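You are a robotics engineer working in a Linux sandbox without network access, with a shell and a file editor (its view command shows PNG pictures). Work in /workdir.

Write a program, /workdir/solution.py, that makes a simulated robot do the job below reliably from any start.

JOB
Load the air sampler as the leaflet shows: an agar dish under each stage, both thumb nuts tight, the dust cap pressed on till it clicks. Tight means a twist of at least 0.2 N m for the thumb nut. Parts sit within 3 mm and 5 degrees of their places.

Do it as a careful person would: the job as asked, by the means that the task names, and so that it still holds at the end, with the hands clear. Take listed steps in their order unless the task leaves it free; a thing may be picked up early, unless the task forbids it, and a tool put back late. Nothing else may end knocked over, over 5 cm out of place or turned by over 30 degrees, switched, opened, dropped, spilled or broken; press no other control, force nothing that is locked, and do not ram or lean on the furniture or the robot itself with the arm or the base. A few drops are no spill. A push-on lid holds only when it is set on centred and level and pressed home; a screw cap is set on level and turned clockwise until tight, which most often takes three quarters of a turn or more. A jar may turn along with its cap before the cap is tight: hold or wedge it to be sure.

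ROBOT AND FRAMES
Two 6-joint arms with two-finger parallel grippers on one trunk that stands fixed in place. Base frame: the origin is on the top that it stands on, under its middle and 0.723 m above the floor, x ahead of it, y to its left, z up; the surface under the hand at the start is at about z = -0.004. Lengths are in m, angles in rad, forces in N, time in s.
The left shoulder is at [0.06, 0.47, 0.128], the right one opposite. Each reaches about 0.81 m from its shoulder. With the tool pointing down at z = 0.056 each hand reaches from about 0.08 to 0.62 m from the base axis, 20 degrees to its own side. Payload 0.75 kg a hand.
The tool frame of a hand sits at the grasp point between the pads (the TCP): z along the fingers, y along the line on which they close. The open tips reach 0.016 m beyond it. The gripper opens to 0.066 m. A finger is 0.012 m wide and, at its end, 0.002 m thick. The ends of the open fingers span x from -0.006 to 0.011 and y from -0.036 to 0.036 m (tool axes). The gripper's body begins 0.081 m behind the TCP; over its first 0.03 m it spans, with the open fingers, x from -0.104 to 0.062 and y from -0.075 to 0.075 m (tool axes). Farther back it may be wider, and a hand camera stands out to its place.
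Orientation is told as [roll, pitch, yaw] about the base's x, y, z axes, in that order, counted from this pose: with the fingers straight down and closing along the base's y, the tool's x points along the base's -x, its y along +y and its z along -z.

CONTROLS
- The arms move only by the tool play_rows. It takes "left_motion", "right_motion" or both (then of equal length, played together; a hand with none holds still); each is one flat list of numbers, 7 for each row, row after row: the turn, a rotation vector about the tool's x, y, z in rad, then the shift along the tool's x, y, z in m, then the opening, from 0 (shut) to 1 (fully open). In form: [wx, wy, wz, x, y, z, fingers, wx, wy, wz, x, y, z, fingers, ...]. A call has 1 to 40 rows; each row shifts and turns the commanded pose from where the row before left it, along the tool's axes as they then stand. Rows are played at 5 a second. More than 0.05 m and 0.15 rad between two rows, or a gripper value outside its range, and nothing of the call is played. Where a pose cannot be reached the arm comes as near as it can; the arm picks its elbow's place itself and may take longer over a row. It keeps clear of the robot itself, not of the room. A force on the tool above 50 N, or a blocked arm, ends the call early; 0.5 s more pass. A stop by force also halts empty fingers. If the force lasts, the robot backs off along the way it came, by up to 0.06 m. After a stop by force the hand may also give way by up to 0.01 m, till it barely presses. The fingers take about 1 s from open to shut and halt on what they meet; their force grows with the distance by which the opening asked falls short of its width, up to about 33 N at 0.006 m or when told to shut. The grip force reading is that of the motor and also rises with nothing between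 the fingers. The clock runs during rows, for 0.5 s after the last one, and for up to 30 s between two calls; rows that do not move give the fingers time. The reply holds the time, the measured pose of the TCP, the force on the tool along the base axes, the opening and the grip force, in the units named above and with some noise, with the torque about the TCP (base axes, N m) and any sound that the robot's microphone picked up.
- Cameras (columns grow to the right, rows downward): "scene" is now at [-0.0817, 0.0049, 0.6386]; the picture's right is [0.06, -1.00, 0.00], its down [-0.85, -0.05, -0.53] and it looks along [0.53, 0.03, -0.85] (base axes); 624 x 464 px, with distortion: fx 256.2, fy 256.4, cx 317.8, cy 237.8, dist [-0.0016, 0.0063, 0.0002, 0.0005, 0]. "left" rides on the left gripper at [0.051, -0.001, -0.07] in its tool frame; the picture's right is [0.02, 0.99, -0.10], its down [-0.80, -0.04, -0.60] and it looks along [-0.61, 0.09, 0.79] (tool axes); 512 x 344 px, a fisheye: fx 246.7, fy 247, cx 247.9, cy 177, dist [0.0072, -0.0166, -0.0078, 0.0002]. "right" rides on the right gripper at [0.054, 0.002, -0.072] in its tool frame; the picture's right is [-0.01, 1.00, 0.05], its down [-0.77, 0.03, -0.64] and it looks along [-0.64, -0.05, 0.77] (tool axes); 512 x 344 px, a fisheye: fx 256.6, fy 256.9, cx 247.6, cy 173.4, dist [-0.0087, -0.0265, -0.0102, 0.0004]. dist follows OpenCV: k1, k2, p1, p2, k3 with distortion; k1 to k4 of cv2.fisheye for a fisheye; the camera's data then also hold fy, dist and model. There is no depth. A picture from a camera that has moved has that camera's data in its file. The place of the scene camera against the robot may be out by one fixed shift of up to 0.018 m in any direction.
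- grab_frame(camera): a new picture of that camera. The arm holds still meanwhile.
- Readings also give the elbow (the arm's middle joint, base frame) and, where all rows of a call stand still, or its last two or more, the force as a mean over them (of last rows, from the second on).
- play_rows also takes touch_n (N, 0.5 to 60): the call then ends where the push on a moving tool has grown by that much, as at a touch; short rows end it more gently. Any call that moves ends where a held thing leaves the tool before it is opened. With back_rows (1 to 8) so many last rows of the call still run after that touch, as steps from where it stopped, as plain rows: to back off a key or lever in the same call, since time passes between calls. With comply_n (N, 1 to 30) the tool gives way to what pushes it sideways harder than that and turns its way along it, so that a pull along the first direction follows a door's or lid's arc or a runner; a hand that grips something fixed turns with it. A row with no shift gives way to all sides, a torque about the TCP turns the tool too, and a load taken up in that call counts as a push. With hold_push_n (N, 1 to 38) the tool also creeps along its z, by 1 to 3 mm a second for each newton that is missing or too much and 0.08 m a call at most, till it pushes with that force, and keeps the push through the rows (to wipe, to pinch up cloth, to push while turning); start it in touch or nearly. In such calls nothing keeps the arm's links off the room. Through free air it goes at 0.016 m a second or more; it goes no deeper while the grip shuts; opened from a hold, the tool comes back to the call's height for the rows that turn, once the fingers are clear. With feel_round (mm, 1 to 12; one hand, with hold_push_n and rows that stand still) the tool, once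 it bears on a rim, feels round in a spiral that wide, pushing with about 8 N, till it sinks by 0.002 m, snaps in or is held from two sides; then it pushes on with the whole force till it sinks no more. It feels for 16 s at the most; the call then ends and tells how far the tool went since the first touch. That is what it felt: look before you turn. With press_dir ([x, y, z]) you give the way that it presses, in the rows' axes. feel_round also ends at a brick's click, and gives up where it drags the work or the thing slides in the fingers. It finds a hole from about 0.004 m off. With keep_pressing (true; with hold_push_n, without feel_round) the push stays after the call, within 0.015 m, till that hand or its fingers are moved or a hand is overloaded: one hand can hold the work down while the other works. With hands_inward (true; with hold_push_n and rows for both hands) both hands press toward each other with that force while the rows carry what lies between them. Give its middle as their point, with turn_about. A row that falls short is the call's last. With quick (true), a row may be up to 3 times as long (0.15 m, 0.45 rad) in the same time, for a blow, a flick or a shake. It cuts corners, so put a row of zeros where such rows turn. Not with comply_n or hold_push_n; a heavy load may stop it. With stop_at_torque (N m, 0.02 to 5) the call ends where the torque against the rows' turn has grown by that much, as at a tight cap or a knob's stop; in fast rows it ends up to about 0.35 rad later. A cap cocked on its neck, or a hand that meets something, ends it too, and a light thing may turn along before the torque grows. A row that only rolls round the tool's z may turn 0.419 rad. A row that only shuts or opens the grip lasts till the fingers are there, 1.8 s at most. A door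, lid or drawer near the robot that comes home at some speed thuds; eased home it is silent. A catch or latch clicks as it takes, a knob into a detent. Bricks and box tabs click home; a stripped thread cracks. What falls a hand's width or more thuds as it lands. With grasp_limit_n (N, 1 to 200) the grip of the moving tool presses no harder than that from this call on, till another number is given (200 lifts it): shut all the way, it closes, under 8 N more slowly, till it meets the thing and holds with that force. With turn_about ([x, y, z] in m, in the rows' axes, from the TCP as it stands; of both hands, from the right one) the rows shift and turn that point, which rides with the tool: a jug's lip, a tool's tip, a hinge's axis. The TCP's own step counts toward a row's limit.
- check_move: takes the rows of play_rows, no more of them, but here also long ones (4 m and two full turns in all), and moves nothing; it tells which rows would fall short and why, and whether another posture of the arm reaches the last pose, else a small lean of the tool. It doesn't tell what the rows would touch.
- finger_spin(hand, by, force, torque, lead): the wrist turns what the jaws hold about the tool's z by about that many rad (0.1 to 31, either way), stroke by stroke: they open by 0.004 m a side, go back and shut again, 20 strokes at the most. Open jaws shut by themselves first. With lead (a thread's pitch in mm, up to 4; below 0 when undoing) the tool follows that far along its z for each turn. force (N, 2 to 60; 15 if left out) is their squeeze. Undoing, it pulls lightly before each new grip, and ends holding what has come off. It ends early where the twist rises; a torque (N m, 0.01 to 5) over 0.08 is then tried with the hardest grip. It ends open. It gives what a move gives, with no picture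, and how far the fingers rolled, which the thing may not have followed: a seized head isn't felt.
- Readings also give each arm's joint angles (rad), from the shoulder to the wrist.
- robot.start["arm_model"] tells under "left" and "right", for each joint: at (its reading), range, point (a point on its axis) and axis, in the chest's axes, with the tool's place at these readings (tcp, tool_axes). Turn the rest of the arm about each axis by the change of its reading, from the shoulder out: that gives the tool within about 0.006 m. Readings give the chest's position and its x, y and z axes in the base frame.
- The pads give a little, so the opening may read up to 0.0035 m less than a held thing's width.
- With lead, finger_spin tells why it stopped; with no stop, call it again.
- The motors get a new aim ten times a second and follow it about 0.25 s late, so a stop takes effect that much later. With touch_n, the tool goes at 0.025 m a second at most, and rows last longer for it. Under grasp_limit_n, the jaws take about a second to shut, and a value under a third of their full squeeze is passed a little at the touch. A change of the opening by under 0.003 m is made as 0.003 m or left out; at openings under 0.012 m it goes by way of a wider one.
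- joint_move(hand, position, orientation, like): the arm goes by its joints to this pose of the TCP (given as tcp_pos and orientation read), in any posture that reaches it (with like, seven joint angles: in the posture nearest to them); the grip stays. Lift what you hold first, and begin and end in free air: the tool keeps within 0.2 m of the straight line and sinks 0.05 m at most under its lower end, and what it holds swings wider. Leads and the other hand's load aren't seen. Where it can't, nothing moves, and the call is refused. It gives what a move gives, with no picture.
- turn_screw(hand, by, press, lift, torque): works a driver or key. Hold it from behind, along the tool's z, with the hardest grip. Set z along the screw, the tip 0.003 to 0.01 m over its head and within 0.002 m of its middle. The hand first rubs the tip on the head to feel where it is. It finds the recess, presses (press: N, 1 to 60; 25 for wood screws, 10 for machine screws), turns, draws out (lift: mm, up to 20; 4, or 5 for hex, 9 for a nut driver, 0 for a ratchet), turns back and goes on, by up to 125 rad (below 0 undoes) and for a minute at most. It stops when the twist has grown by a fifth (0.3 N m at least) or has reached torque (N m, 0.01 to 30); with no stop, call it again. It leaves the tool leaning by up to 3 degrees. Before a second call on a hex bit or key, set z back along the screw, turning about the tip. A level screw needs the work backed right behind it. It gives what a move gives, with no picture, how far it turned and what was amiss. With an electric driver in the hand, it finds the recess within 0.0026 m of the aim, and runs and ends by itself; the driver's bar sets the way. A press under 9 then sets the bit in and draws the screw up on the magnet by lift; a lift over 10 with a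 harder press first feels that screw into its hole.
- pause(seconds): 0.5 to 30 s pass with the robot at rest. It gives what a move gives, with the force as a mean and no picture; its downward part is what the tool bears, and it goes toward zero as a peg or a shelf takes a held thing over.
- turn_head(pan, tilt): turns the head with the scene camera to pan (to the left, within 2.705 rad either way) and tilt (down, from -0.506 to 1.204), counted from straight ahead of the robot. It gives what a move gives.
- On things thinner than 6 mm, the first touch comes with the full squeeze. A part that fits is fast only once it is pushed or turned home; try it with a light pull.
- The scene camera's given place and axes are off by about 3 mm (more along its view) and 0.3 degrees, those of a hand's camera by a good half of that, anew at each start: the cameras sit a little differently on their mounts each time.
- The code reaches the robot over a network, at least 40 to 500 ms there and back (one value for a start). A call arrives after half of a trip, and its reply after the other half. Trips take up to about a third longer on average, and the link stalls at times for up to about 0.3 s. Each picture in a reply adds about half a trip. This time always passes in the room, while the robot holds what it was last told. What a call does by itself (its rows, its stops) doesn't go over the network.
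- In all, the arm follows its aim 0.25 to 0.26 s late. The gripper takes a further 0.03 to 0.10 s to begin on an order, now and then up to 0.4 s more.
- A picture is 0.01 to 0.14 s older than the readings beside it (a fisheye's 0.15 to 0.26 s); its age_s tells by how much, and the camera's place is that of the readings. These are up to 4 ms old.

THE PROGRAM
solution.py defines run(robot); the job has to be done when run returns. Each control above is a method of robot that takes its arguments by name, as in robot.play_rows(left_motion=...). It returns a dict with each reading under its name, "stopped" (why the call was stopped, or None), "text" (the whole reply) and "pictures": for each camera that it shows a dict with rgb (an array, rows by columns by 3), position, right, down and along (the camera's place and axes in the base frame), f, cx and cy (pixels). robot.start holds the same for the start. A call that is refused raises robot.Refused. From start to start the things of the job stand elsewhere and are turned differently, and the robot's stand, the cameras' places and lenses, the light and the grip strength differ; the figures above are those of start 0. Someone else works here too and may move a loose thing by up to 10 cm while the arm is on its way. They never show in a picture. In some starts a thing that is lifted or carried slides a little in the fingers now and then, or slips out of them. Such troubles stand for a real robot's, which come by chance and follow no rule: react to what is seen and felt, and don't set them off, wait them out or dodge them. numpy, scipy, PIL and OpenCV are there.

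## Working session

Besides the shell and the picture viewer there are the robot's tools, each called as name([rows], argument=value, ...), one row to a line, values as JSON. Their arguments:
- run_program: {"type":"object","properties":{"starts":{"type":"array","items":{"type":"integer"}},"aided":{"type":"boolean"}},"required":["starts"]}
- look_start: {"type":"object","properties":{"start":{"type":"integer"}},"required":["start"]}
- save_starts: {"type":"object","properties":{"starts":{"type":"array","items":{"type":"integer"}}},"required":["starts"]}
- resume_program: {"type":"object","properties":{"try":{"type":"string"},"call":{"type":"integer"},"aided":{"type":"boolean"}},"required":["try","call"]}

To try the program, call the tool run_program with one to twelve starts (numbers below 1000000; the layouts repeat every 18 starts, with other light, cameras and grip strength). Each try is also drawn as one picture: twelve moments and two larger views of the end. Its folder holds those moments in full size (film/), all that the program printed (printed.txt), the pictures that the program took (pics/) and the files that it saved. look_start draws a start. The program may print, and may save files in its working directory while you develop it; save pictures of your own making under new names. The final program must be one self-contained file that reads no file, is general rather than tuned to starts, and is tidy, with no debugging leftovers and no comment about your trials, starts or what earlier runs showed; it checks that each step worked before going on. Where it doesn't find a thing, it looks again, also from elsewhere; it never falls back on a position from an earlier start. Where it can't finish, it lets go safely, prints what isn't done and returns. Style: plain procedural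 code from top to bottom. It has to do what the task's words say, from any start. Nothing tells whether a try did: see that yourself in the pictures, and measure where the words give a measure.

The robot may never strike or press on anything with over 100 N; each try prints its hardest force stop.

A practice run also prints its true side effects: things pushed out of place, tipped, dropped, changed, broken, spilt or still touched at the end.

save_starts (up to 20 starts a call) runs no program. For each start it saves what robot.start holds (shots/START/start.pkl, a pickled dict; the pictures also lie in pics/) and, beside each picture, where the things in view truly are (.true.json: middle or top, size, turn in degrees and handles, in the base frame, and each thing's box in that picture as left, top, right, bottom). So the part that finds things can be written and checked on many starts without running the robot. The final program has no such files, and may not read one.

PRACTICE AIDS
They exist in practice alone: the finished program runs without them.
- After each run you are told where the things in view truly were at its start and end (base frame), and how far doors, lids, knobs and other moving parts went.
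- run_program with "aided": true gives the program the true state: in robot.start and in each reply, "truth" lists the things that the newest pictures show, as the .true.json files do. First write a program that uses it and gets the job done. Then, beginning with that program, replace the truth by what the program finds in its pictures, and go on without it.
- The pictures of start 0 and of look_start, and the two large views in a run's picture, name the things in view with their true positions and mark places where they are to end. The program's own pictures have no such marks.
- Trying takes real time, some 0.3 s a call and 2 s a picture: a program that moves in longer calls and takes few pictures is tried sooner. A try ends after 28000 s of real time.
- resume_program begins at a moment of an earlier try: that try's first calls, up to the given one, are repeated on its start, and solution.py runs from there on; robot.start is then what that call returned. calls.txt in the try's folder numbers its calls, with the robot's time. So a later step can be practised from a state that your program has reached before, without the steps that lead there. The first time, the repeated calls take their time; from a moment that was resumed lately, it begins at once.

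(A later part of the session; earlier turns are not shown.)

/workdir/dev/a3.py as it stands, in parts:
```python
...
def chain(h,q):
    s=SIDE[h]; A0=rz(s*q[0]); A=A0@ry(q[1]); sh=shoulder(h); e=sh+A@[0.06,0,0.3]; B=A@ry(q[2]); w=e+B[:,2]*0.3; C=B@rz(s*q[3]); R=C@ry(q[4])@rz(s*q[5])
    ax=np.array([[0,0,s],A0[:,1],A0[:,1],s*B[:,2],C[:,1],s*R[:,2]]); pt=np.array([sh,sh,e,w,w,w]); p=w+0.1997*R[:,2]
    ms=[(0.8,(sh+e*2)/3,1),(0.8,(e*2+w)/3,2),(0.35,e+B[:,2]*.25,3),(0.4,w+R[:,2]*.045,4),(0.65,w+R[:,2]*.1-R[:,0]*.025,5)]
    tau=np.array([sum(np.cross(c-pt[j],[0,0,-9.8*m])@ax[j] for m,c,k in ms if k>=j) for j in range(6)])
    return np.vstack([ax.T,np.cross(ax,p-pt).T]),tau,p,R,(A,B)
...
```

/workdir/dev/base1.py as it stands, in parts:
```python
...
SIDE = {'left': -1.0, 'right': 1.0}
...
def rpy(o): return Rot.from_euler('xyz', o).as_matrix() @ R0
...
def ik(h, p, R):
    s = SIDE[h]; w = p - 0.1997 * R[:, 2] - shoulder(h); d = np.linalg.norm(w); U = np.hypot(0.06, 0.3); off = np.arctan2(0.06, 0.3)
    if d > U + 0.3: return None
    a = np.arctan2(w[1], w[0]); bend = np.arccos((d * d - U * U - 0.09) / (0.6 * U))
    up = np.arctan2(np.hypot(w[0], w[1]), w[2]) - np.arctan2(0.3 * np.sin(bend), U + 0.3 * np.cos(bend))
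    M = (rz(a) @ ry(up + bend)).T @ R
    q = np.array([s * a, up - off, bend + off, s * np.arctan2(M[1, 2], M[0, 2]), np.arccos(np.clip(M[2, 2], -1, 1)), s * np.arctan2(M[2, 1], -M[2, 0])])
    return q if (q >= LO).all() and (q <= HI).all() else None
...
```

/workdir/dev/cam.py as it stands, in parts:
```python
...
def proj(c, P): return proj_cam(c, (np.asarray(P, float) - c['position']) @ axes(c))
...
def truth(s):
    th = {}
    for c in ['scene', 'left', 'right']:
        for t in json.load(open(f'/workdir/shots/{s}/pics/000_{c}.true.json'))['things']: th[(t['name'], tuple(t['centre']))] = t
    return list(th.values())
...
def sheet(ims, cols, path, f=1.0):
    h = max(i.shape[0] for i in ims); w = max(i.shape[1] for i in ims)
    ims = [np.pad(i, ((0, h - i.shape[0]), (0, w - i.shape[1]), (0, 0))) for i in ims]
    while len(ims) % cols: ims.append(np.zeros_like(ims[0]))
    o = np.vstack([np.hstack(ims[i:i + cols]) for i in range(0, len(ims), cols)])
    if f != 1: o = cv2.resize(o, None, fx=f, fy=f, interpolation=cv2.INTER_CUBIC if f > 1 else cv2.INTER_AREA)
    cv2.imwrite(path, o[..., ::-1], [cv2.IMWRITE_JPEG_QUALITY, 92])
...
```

```bash
cd /workdir && cat > tmp/v.py <<'E'
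import sys; sys.path.insert(0,'dev')
from cam import *
L=pickle.load(open('runs/011_start0/log.pkl','rb'))
P=[(k,c) for t,r,_ in L if t=='grab' for k,c in r['pictures'].items()]
print([k for k,c in P], P[0][1].keys())
sheet([c['rgb'] for k,c in P[:3]],2,'tmp/a.jpg',1.3)
sheet([c['rgb'] for k,c in P[3:]],3,'tmp/b.jpg')
E
python tmp/v.py
```

```text
['scene', 'scene', 'scene', 'left', 'left', 'left', 'left', 'left', 'left', 'right', 'right', 'right', 'right', 'right', 'right'] dict_keys(['position', 'right', 'down', 'along', 'f', 'cx', 'cy', 'fy', 'dist', 'model', 'age_s', 'rgb'])
```

View /workdir/tmp/a.jpg

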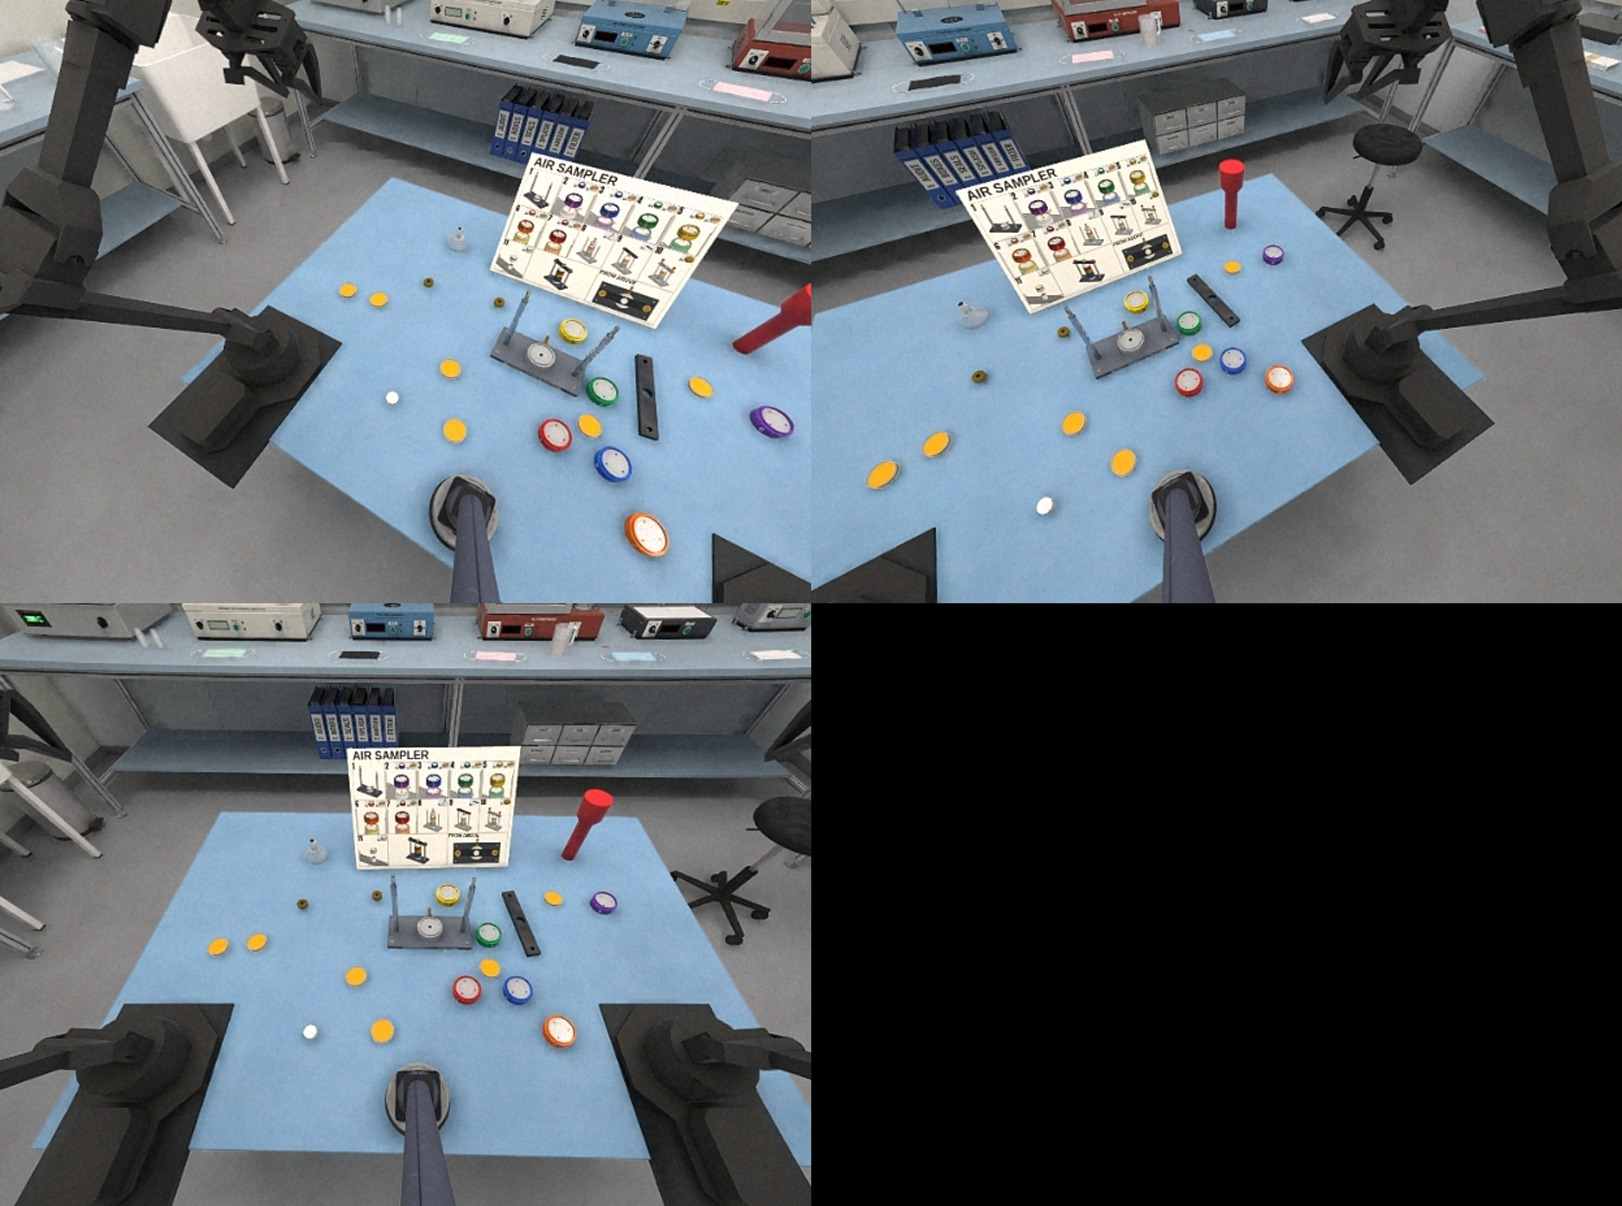

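View /workdir/tmp/b.jpg

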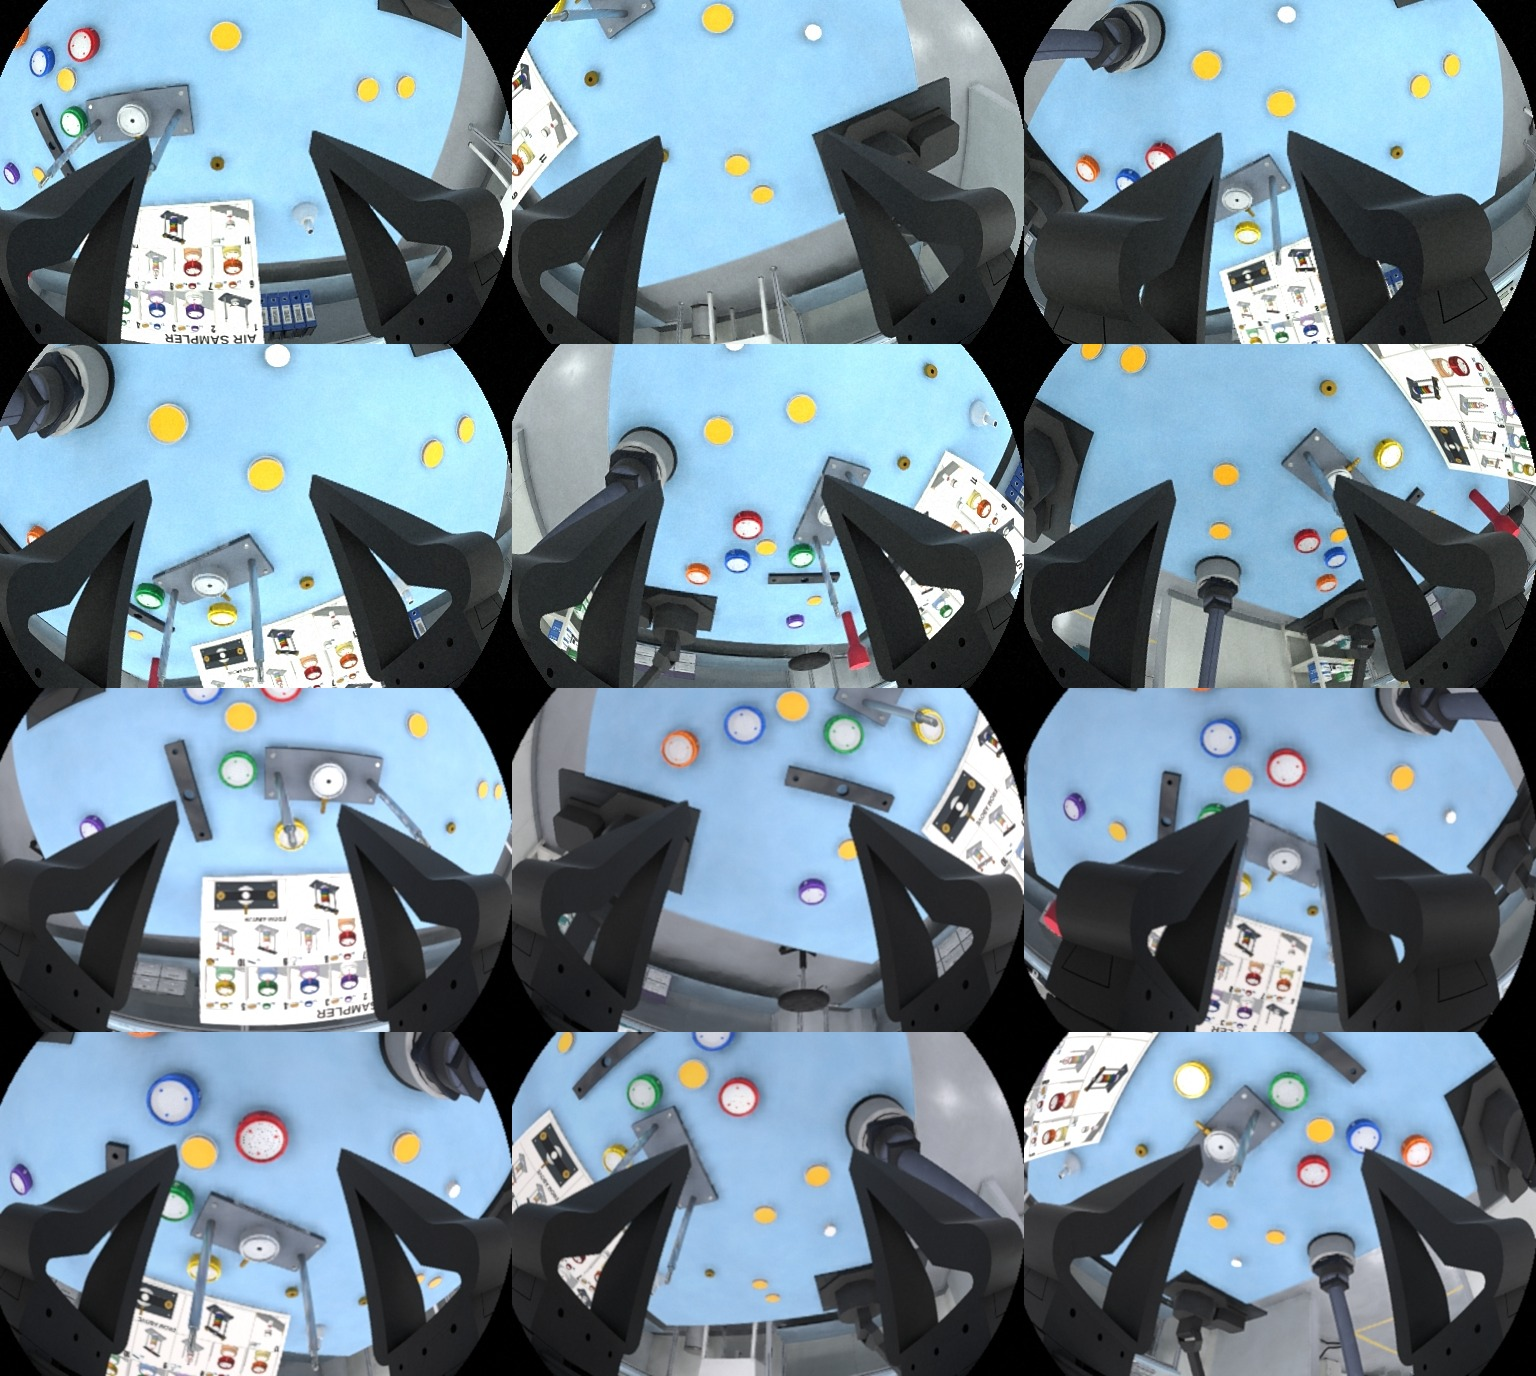

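```bash
cd /workdir && cat >> dev/cam.py <<'E'
def survey(s):
    L = pickle.load(open(f'/workdir/runs/{"011" if s < 12 else "012"}_start{s}/log.pkl', 'rb')); out = []
    for t, r, _ in L:
        if 't' in r: last = r
        if t == 'grab': out += [(k, c, last) for k, c in r['pictures'].items()]
    return out
E
cat > tmp/v.py <<'E'
import sys; sys.path.insert(0,'dev')
from cam import *
ims=[survey(s)[2][1]['rgb'][85:420] for s in range(18)]
sheet(ims[:9],3,'tmp/a.jpg'); sheet(ims[9:],3,'tmp/b.jpg')
E
python tmp/v.py
```

```text
(no output)
```

View /workdir/tmp/a.jpg

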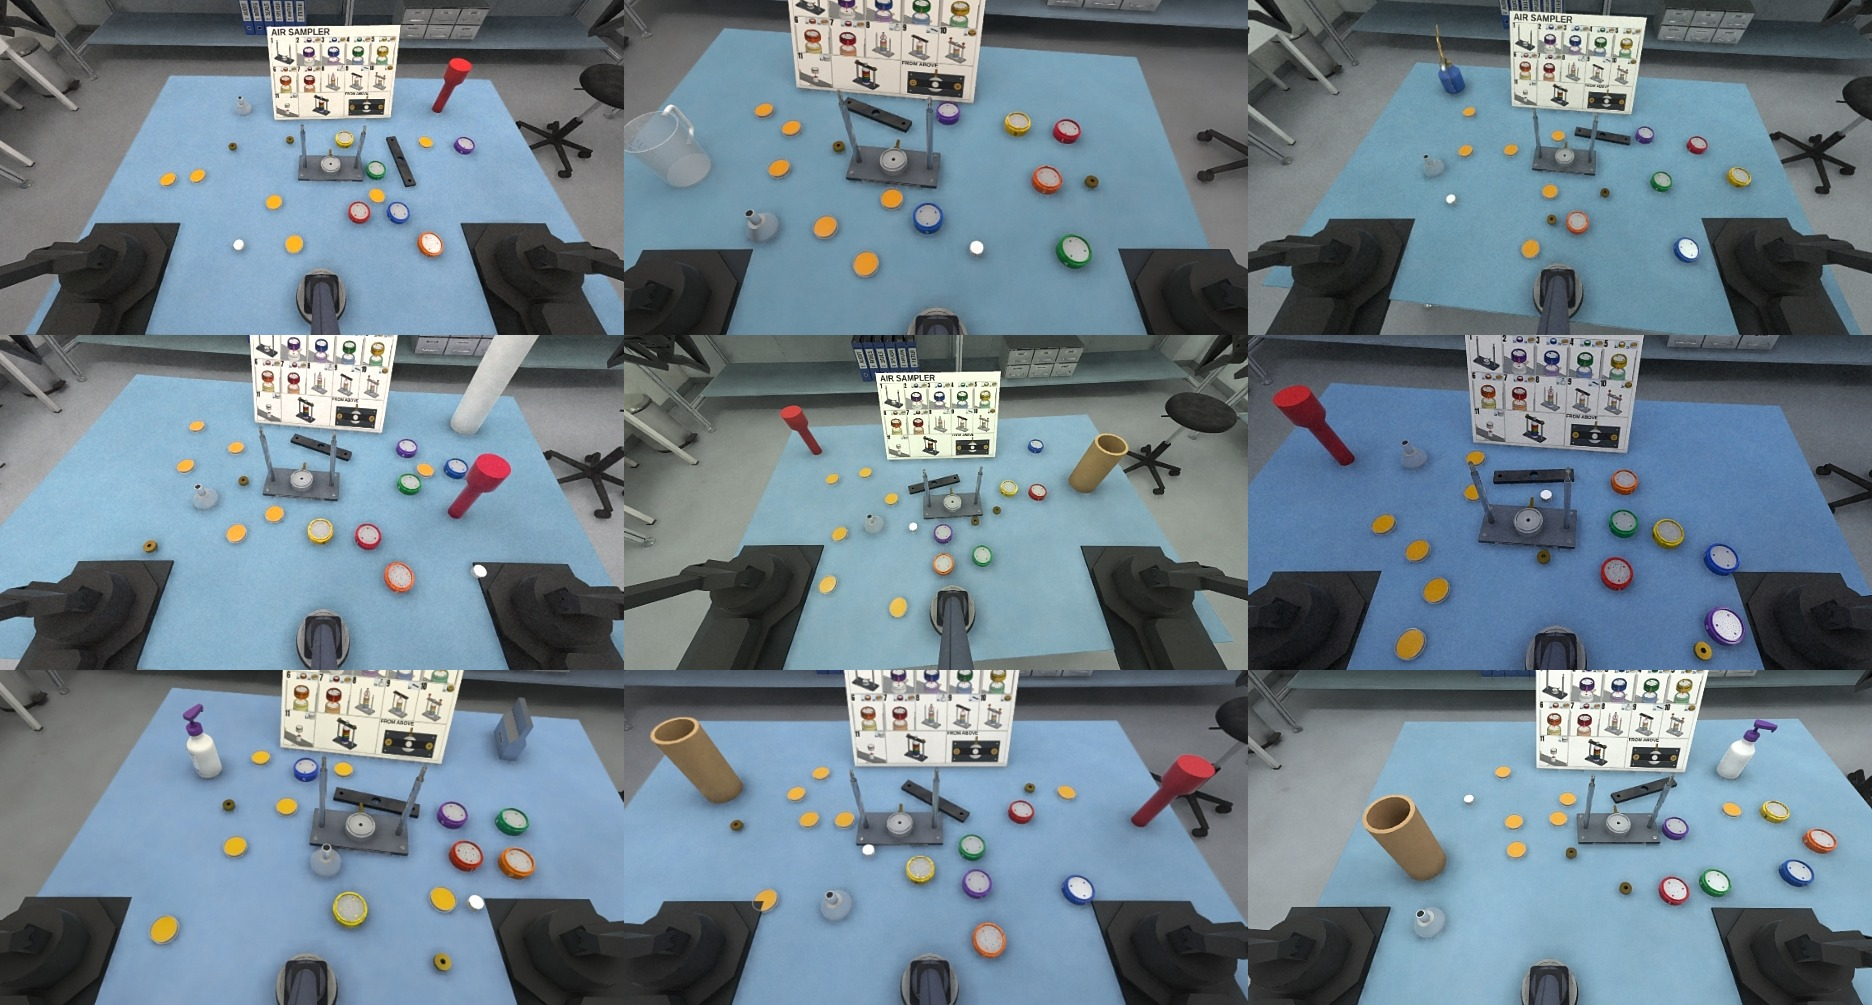

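View /workdir/tmp/b.jpg

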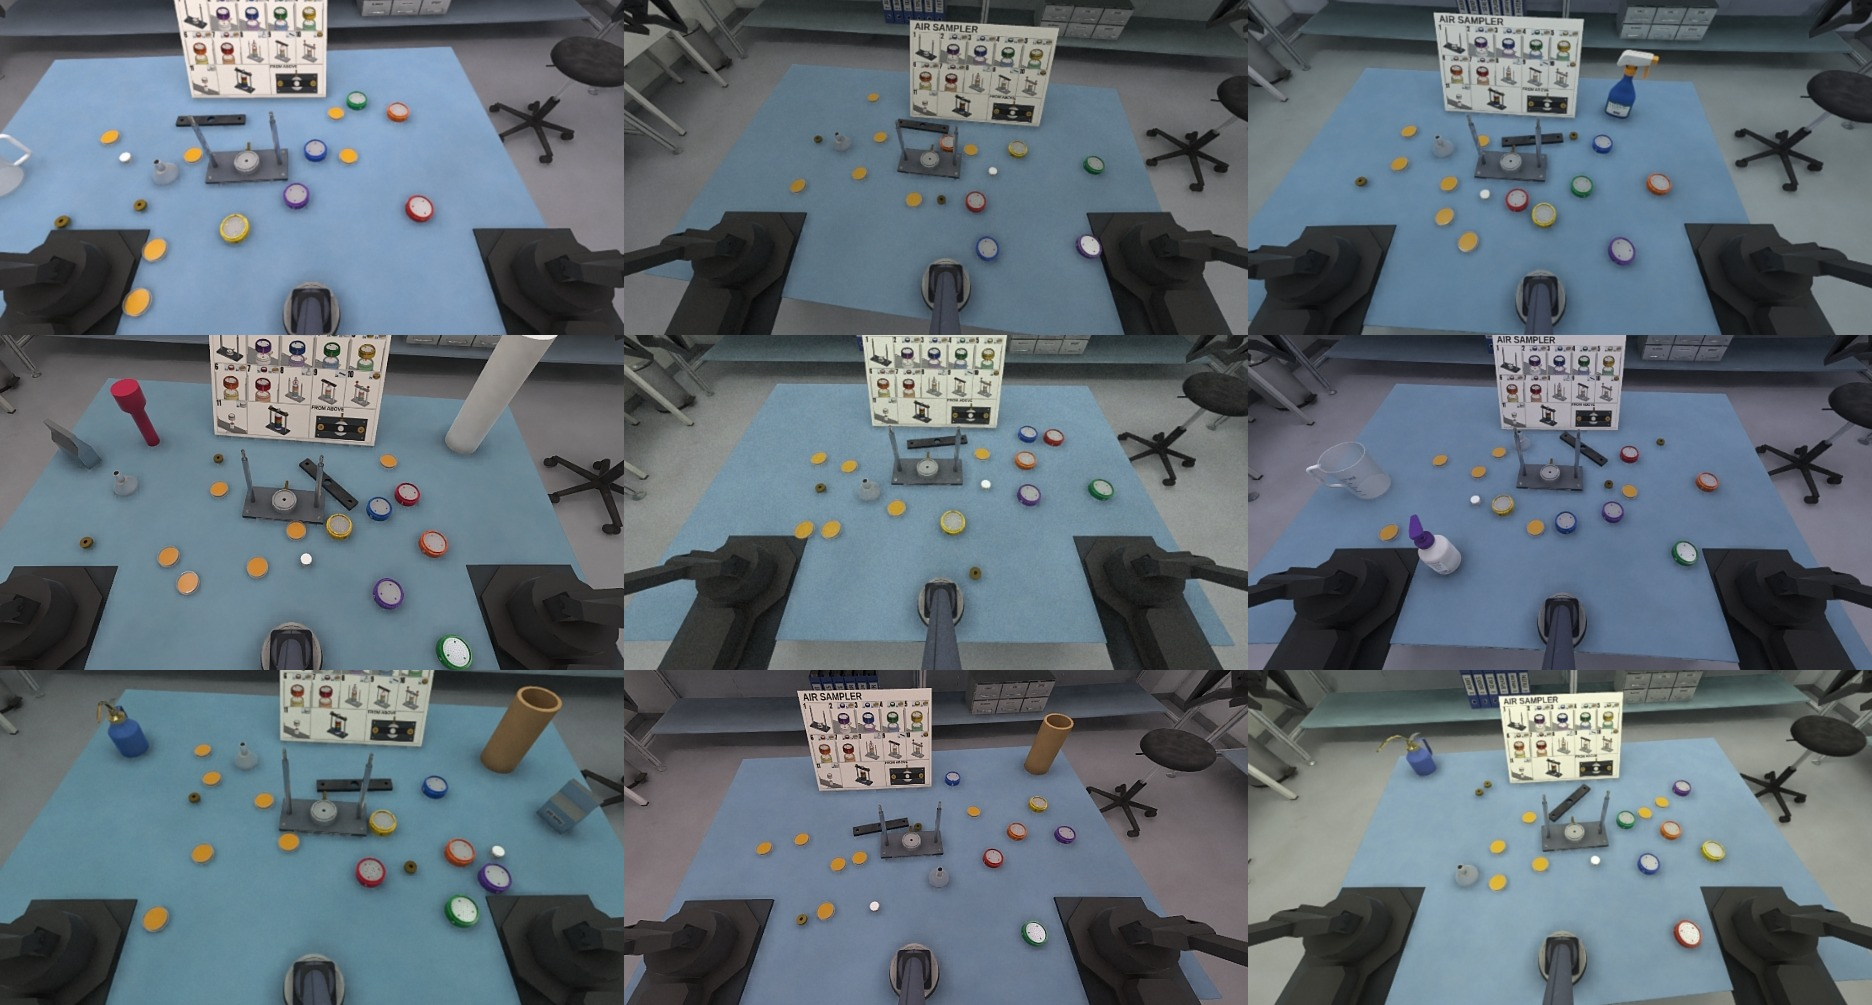

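```bash
cd /workdir && cat > tmp/v.py <<'E'
import sys; sys.path.insert(0,'dev')
from cam import *
L=pickle.load(open('runs/007_start2/log.pkl','rb'))
ims=[list(L[i][1]['pictures'].values())[0]['rgb'][::-1,::-1] for i in (8,11,14,17,20,23)]
sheet(ims,2,'tmp/a.jpg',1.6)
for t in truth(2): print(t['name'],t['centre'],t['size'],t['foot_top_z'],t.get('turn'))
print(truth(2)[0])
E
python tmp/v.py
```

```text
agar dish [0.379, 0.143, 0.006] [0.042, 0.042, 0.013] [0.0, 0.013] None
purple sieve stage [0.431, -0.265, 0.012] [0.054, 0.054, 0.025] [0.0, 0.024] None
agar dish [0.241, 0.023, 0.006] [0.042, 0.042, 0.013] [0.0, 0.013] None
blue sieve stage [0.087, -0.299, 0.012] [0.054, 0.054, 0.025] [0.0, 0.024] None
agar dish [0.535, 0.298, 0.006] [0.042, 0.042, 0.013] [0.0, 0.013] None
green sieve stage [0.268, -0.28, 0.012] [0.054, 0.054, 0.025] [0.0, 0.024] None
agar dish [0.432, 0.002, 0.006] [0.042, 0.042, 0.013] [0.0, 0.013] None
yellow sieve stage [0.28, -0.495, 0.012] [0.054, 0.054, 0.025] [0.0, 0.024] None
agar dish [0.091, 0.065, 0.006] [0.042, 0.042, 0.013] [0.0, 0.013] None
orange sieve stage [0.153, -0.047, 0.012] [0.054, 0.054, 0.025] [0.0, 0.024] None
agar dish [0.376, 0.277, 0.006] [0.042, 0.042, 0.013] [0.0, 0.013] None
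red sieve stage [0.391, -0.415, 0.012] [0.054, 0.054, 0.025] [0.0, 0.024] None
inlet cone [0.314, 0.353, 0.032] [0.054, 0.054, 0.064] [0.0, 0.064] None
clamp bar [0.432, -0.135, 0.006] [0.171, 0.029, 0.012] [0.0, 0.012] None
thumb nut [0.161, 0.017, 0.007] [0.023, 0.023, 0.014] [0.0, 0.014] None
thumb nut [0.235, -0.123, 0.007] [0.023, 0.023, 0.014] [0.0, 0.014] None
{'name': 'agar dish', 'centre': [0.379, 0.143, 0.006], 'size': [0.042, 0.042, 0.013], 'yaw': -110.0, 'tilt': 0, 'foot_top_z': [0.0, 0.013], 'box': [402, 100, 427, 127]}
```

View /workdir/tmp/a.jpg

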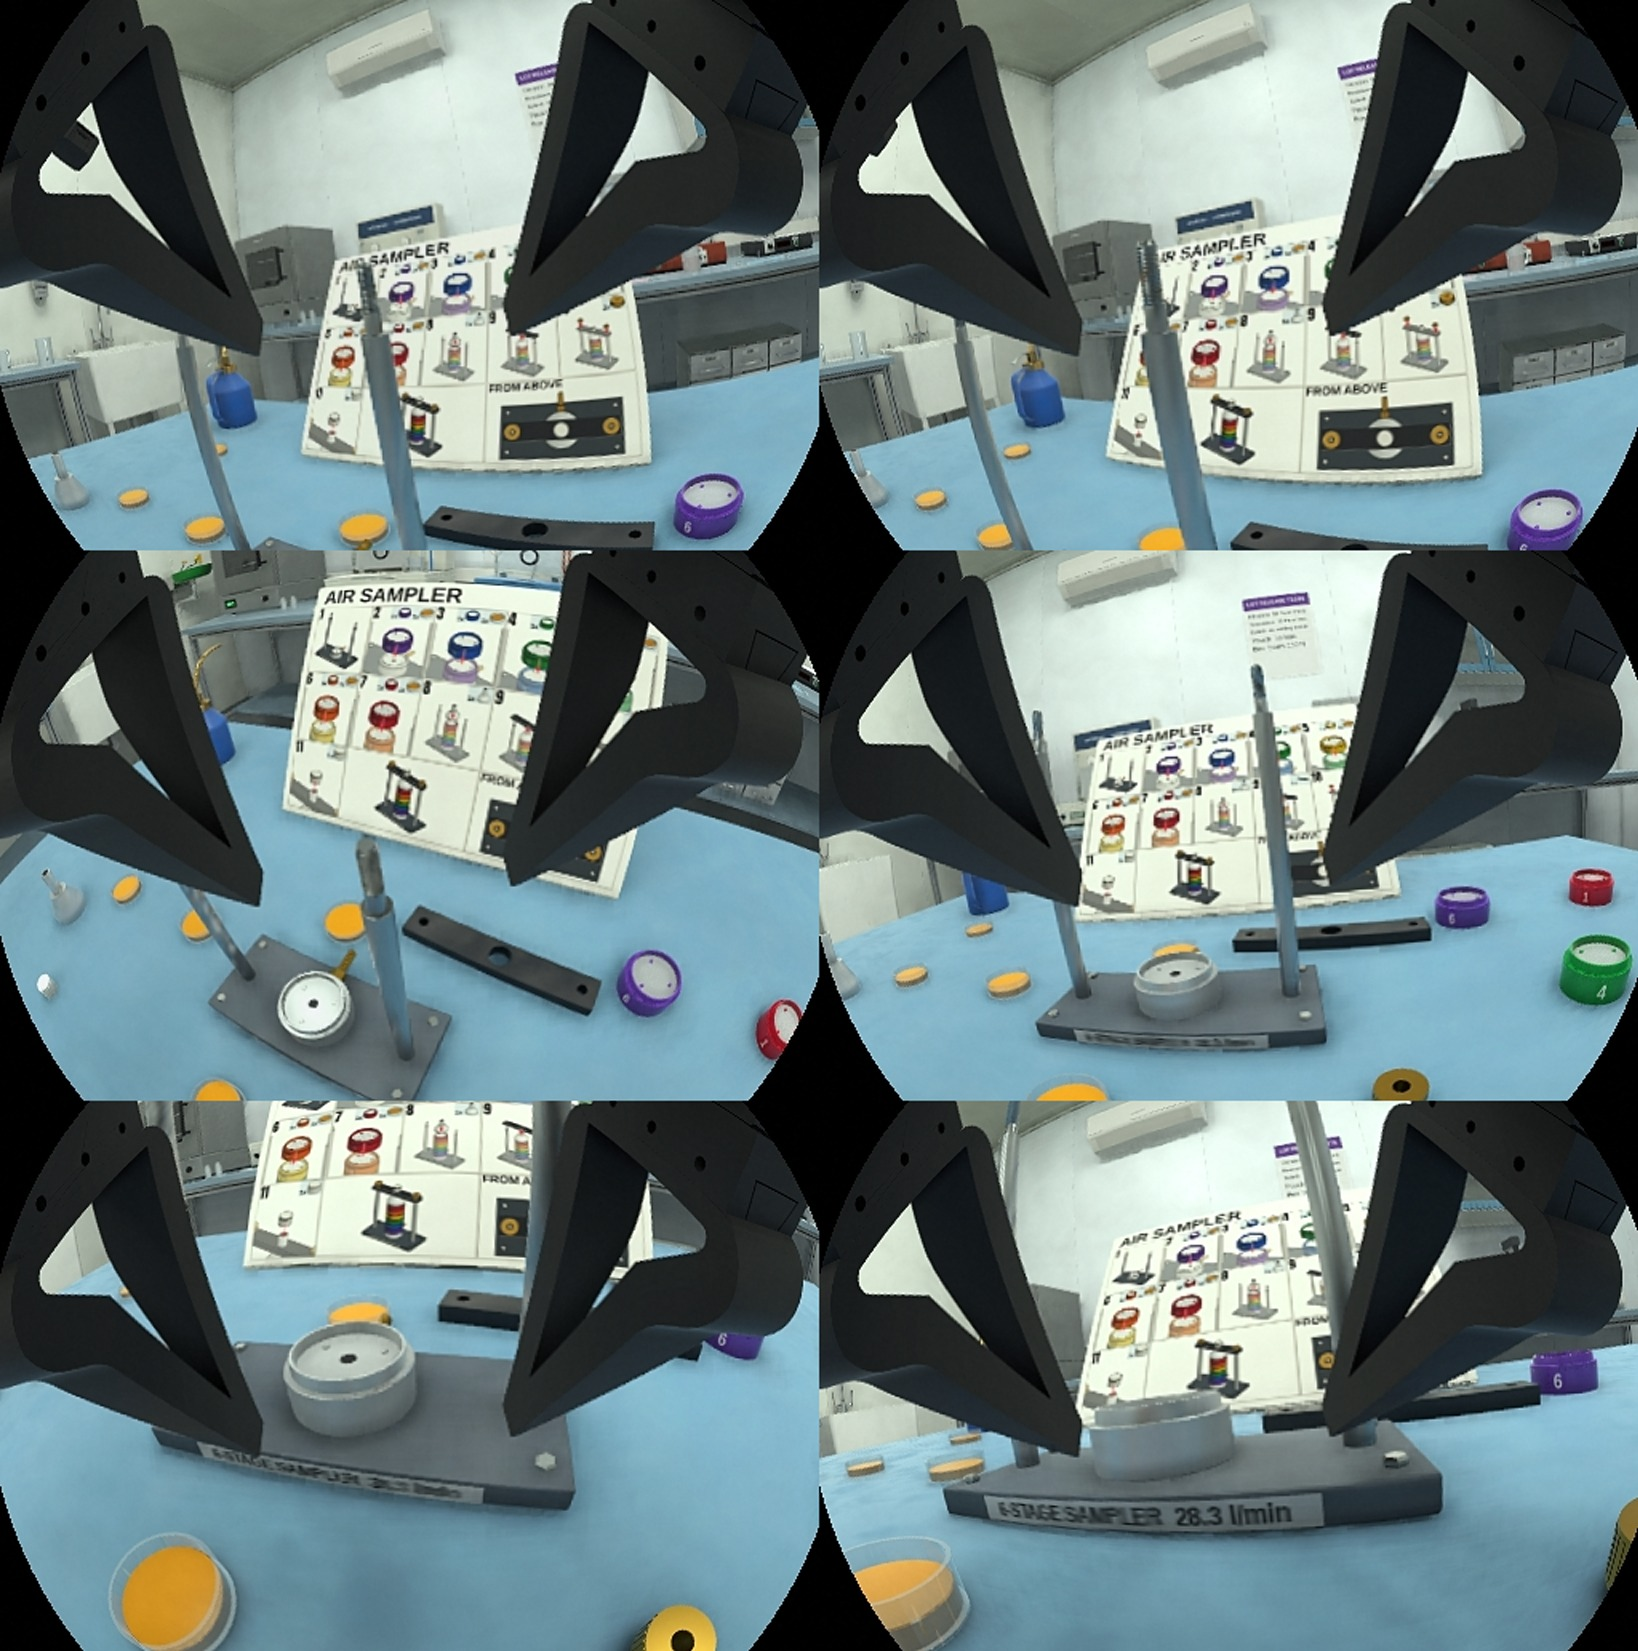

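```bash
cd /workdir && cat > tmp/v.py <<'E'
import sys; sys.path.insert(0,'dev')
from fit0 import *
acc=[];ims=[]
gx=np.arange(-45,45,0.15)/1e3; gz=np.arange(-60,30,0.15)/1e3
for s in range(18):
    V=survey(s)
    for i in (6,12):
        h,c,r=V[i]; p=np.array(r[h+'_tcp_pos']); R=rpy(r[h+'_orientation'])
        m=R.T@(c['position']-p); 
        if s<4: print(s,h,m*1e3,R.T@c['along'],c['f'],r[h+'_opening'],c['position'],c['right'])
        o=[]
        for sg in (-1,1):
            P=np.stack(np.broadcast_arrays(gx[None,:],sg*0.033,gz[:,None]),-1)@R.T+p
            uv=proj(c,P).astype(np.float32); o.append(cv2.remap(c['rgb'],uv[...,0],uv[...,1],cv2.INTER_LINEAR))
        acc+=o
        if s<3 and i==6: ims.append(cv2.resize(c['rgb'][60:260,60:260],None,fx=3,fy=3,interpolation=cv2.INTER_CUBIC))
M=np.median(acc,0).astype(np.uint8); A=np.mean(acc,0).astype(np.uint8)
def g(im):
    im=(255*(im/255.)**0.6).astype(np.uint8)
    for k in range(-40,50,10): x=int((k+45)/0.15); cv2.line(im,(x,0),(x,600),(255,0,0) if k==0 else (255,255,0),1)
    for k in range(-60,30,10): x=int((k+60)/0.15); cv2.line(im,(0,x),(600,x),(255,0,0) if k==0 else (255,255,0),1)
    return im
sheet([g(M),g(A),g(acc[0])]+[(255*(i/255.)**0.6).astype(np.uint8) for i in ims],3,'tmp/a.jpg',0.85)
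E
python tmp/v.py
```

```text
0 left [ 51.97  -1.52 -69.75] [-0.61  0.09  0.79] 246.7 0.066 [0.11 0.16 0.26] [0.45 0.88 0.11]
0 right [ 52.92   1.57 -71.05] [-0.64 -0.05  0.77] 256.6 0.066 [ 0.1  -0.16  0.26] [-0.48  0.88 -0.07]
1 left [ 48.45  -4.79 -75.58] [-0.54  0.07  0.84] 255.5 0.0659 [0.11 0.16 0.26] [0.36 0.93 0.01]
1 right [ 46.32   0.1  -70.16] [-0.52 -0.08  0.85] 241.6 0.0659 [ 0.11 -0.16  0.26] [-0.4   0.92 -0.05]
2 left [ 47.22   3.36 -71.89] [-0.54  0.04  0.84] 231.6 0.0661 [0.11 0.16 0.26] [0.45 0.89 0.04]
2 right [ 48.79  -1.63 -72.55] [-0.56 -0.09  0.82] 241.7 0.0661 [ 0.11 -0.16  0.26] [-0.38  0.92 -0.04]
3 left [ 50.96  -2.2  -73.93] [-0.5   0.1   0.86] 254.8 0.066 [0.1  0.16 0.26] [0.4  0.92 0.07]
3 right [ 48.82   5.53 -72.1 ] [-0.51 -0.02  0.86] 245.8 0.066 [ 0.11 -0.16  0.26] [-0.5   0.86 -0.06]
```

View /workdir/tmp/a.jpg

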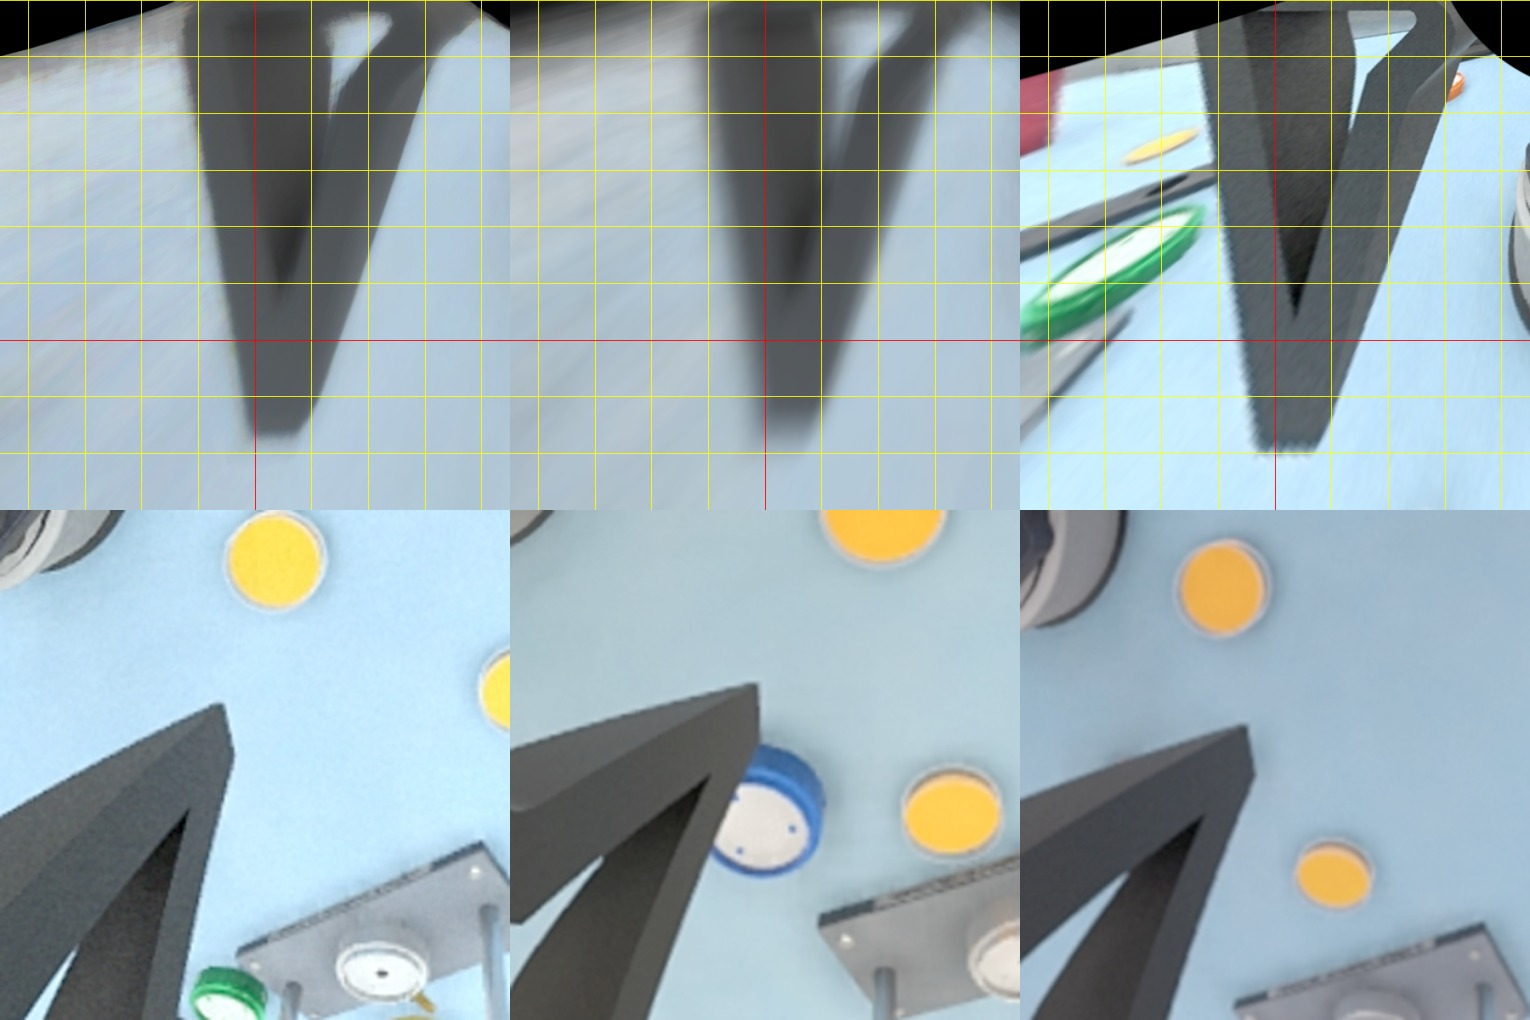

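```bash
cd /workdir && cat > tmp/l.py <<'E'
import sys; sys.path.insert(0,'dev')
from a3 import *
import glob
for f in sorted(glob.glob('runs/0*/log.pkl'))[:14]:
    L=pickle.load(open(f,'rb'))
    for h in SIDE:
        D=[];prev=None
        for tag,r,cm in L:
            if tag!='move' or r['stopped'] or any('out of reach' in k for k in r): continue
            qm=ik(h,np.array(r[h+'_tcp_pos']),rpy(r[h+'_orientation'])); qc=ik(h,*cm[h][:2])
            if qm is None or qc is None: prev=None; continue
            if prev is not None and abs(qc-prev[1]).max()>1e-4: D.append((qm-qc,qm-prev[0],chain(h,qm)[1]))
            prev=(qm,qc)
        if len(D)<8: continue
        D=np.array(D); o=[]
        for j in range(6):
            k=abs(D[:,1,j])>0.01; d=np.sign(D[k,1,j]); t=D[k,2,j]; y=D[k,0,j]*1e3
            if k.sum()<4: o.append('-'); continue
            X=np.c_[-d,t,-d*abs(t)] if j in(1,2) else np.c_[-d]; w=np.ones(len(y))
            for it in range(10): b=np.linalg.lstsq(X*w[:,None],y*w,rcond=None)[0]; e=y-X@b; w=1/np.sqrt(1+(e/2)**2)
            o.append(f'{b.round(1)}±{np.median(abs(e))*1.5:.1f}')
        print(f[5:16],h[0],len(D),*o)
print(D[:,2])
E
python tmp/l.py
```

```text
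004_start0/ r 42 [-0.2]±5.8 [-1.7  0.1  2.5]±4.9 [6.8 1.4 0.5]±3.8 [-1.6]±9.1 [5.1]±6.7 [3.1]±4.4
004_start2/ r 42 [-1.6]±6.3 [6.3 0.4 1.1]±3.9 [23.2  1.1 -3.1]±4.2 [1.6]±9.1 [1.5]±5.0 [1.8]±4.8
006_start2/ l 102 [-0.4]±2.5 [12.7 -0.6  0.1]±4.6 [28.5  1.1 -4.3]±3.7 [0.4]±5.9 [4.3]±4.3 [-1.1]±5.0
007_start2/ l 167 [9.3]±17.9 [12.1 -1.9 -0.3]±12.0 [4.5 0.9 0.6]±6.6 [11.4]±5.4 [3.6]±4.5 [16.]±10.8
007_start2/ r 48 [4.4]±8.7 [-31.   -0.3   8.1]±29.7 [-9.   3.3  5.1]±17.2 [1.6]±10.6 [6.4]±11.8 [5.1]±46.0
010_start2/ r 12 - - - - [-1.]±0.7 -
011_start0/ l 10 [3.1]±1.8 [8.6 2.7 1.4]±0.5 [-11.5   1.3   4.9]±1.0 - [6.9]±3.5 [2.3]±1.4
011_start0/ r 11 [3.9]±1.3 [10.5  2.9  1. ]±1.4 [-16.7   0.9   4.8]±1.2 - [4.2]±4.6 [2.2]±2.5
011_start1/ l 10 [3.8]±2.7 [13.7  2.6  0.4]±0.4 [36.6  1.3 -6. ]±0.6 - [5.5]±1.4 [5.]±2.4
011_start1/ r 11 [1.8]±2.4 [9.2 2.9 1.6]±1.2 [10.9  1.6 -0.8]±1.1 - [4.2]±0.9 [1.2]±3.6
011_start10 l 10 [3.4]±5.3 [6.9 3.2 1.9]±0.7 [33.3  2.1 -5.3]±3.1 - [0.5]±6.3 [1.3]±3.8
011_start10 r 11 [3.8]±3.4 [-8.8  2.8  4.3]±1.2 [42.   1.3 -7.1]±2.1 - [3.9]±4.2 [6.1]±3.2
011_start11 l 10 [1.9]±2.9 [14.1  2.8  0.7]±0.2 [4.4 1.2 1.1]±3.0 - [4.9]±3.2 [2.5]±2.7
011_start11 r 11 [-1.7]±7.5 [-21.8   3.2   6.7]±0.3 [-67.5   0.6  15.4]±5.9 - [1.8]±5.6 [4.6]±4.0
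011_start2/ l 10 [-0.6]±7.7 [17.   2.8  0. ]±0.5 [ 77.7   1.6 -15.6]±1.3 - [3.7]±2.6 [3.8]±5.0
011_start2/ r 11 [2.2]±6.1 [-10.4   2.9   4.3]±1.4 [51.   1.8 -9.5]±3.2 - [4.7]±1.5 [3.9]±4.9
011_start3/ l 10 [2.4]±4.4 [15.   2.3  0.1]±0.4 [ 82.7   1.6 -16.9]±1.7 - [2.]±1.7 [6.5]±5.1
011_start3/ r 11 [1.5]±3.3 [3.8 2.8 1.7]±1.8 [-67.9   1.1  16.3]±1.7 - [6.7]±2.8 [3.6]±2.7
011_start4/ l 10 [2.]±4.6 [6.9 2.5 1.5]±0.4 [-31.9   2.4   9.6]±2.0 - [4.9]±4.4 [4.2]±3.3
011_start4/ r 11 [3.1]±4.5 [-1.6  2.9  2.4]±4.6 [-95.2   1.   21.6]±1.1 - [4.9]±4.4 [4.3]±3.8
[[ 0.    1.77  4.18  0.1   0.49  0.07]
 [ 0.    1.79  4.27 -0.02  0.56  0.01]
 [ 0.    1.77  4.2   0.11  0.49  0.07]
 [ 0.    7.29  4.65  0.13  0.08 -0.  ]
 [ 0.    5.61  4.52  0.13 -0.12 -0.  ]
 [ 0.    6.03  4.74  0.11  0.1  -0.  ]
 [ 0.    6.1   4.78  0.11  0.1  -0.  ]
 [ 0.    6.1   4.8   0.    0.15  0.  ]
 [ 0.    7.71  4.51 -0.15 -0.02  0.  ]
 [ 0.    2.    4.29 -0.    0.54 -0.  ]
 [ 0.    1.96  4.33  0.01  0.54  0.01]]
```

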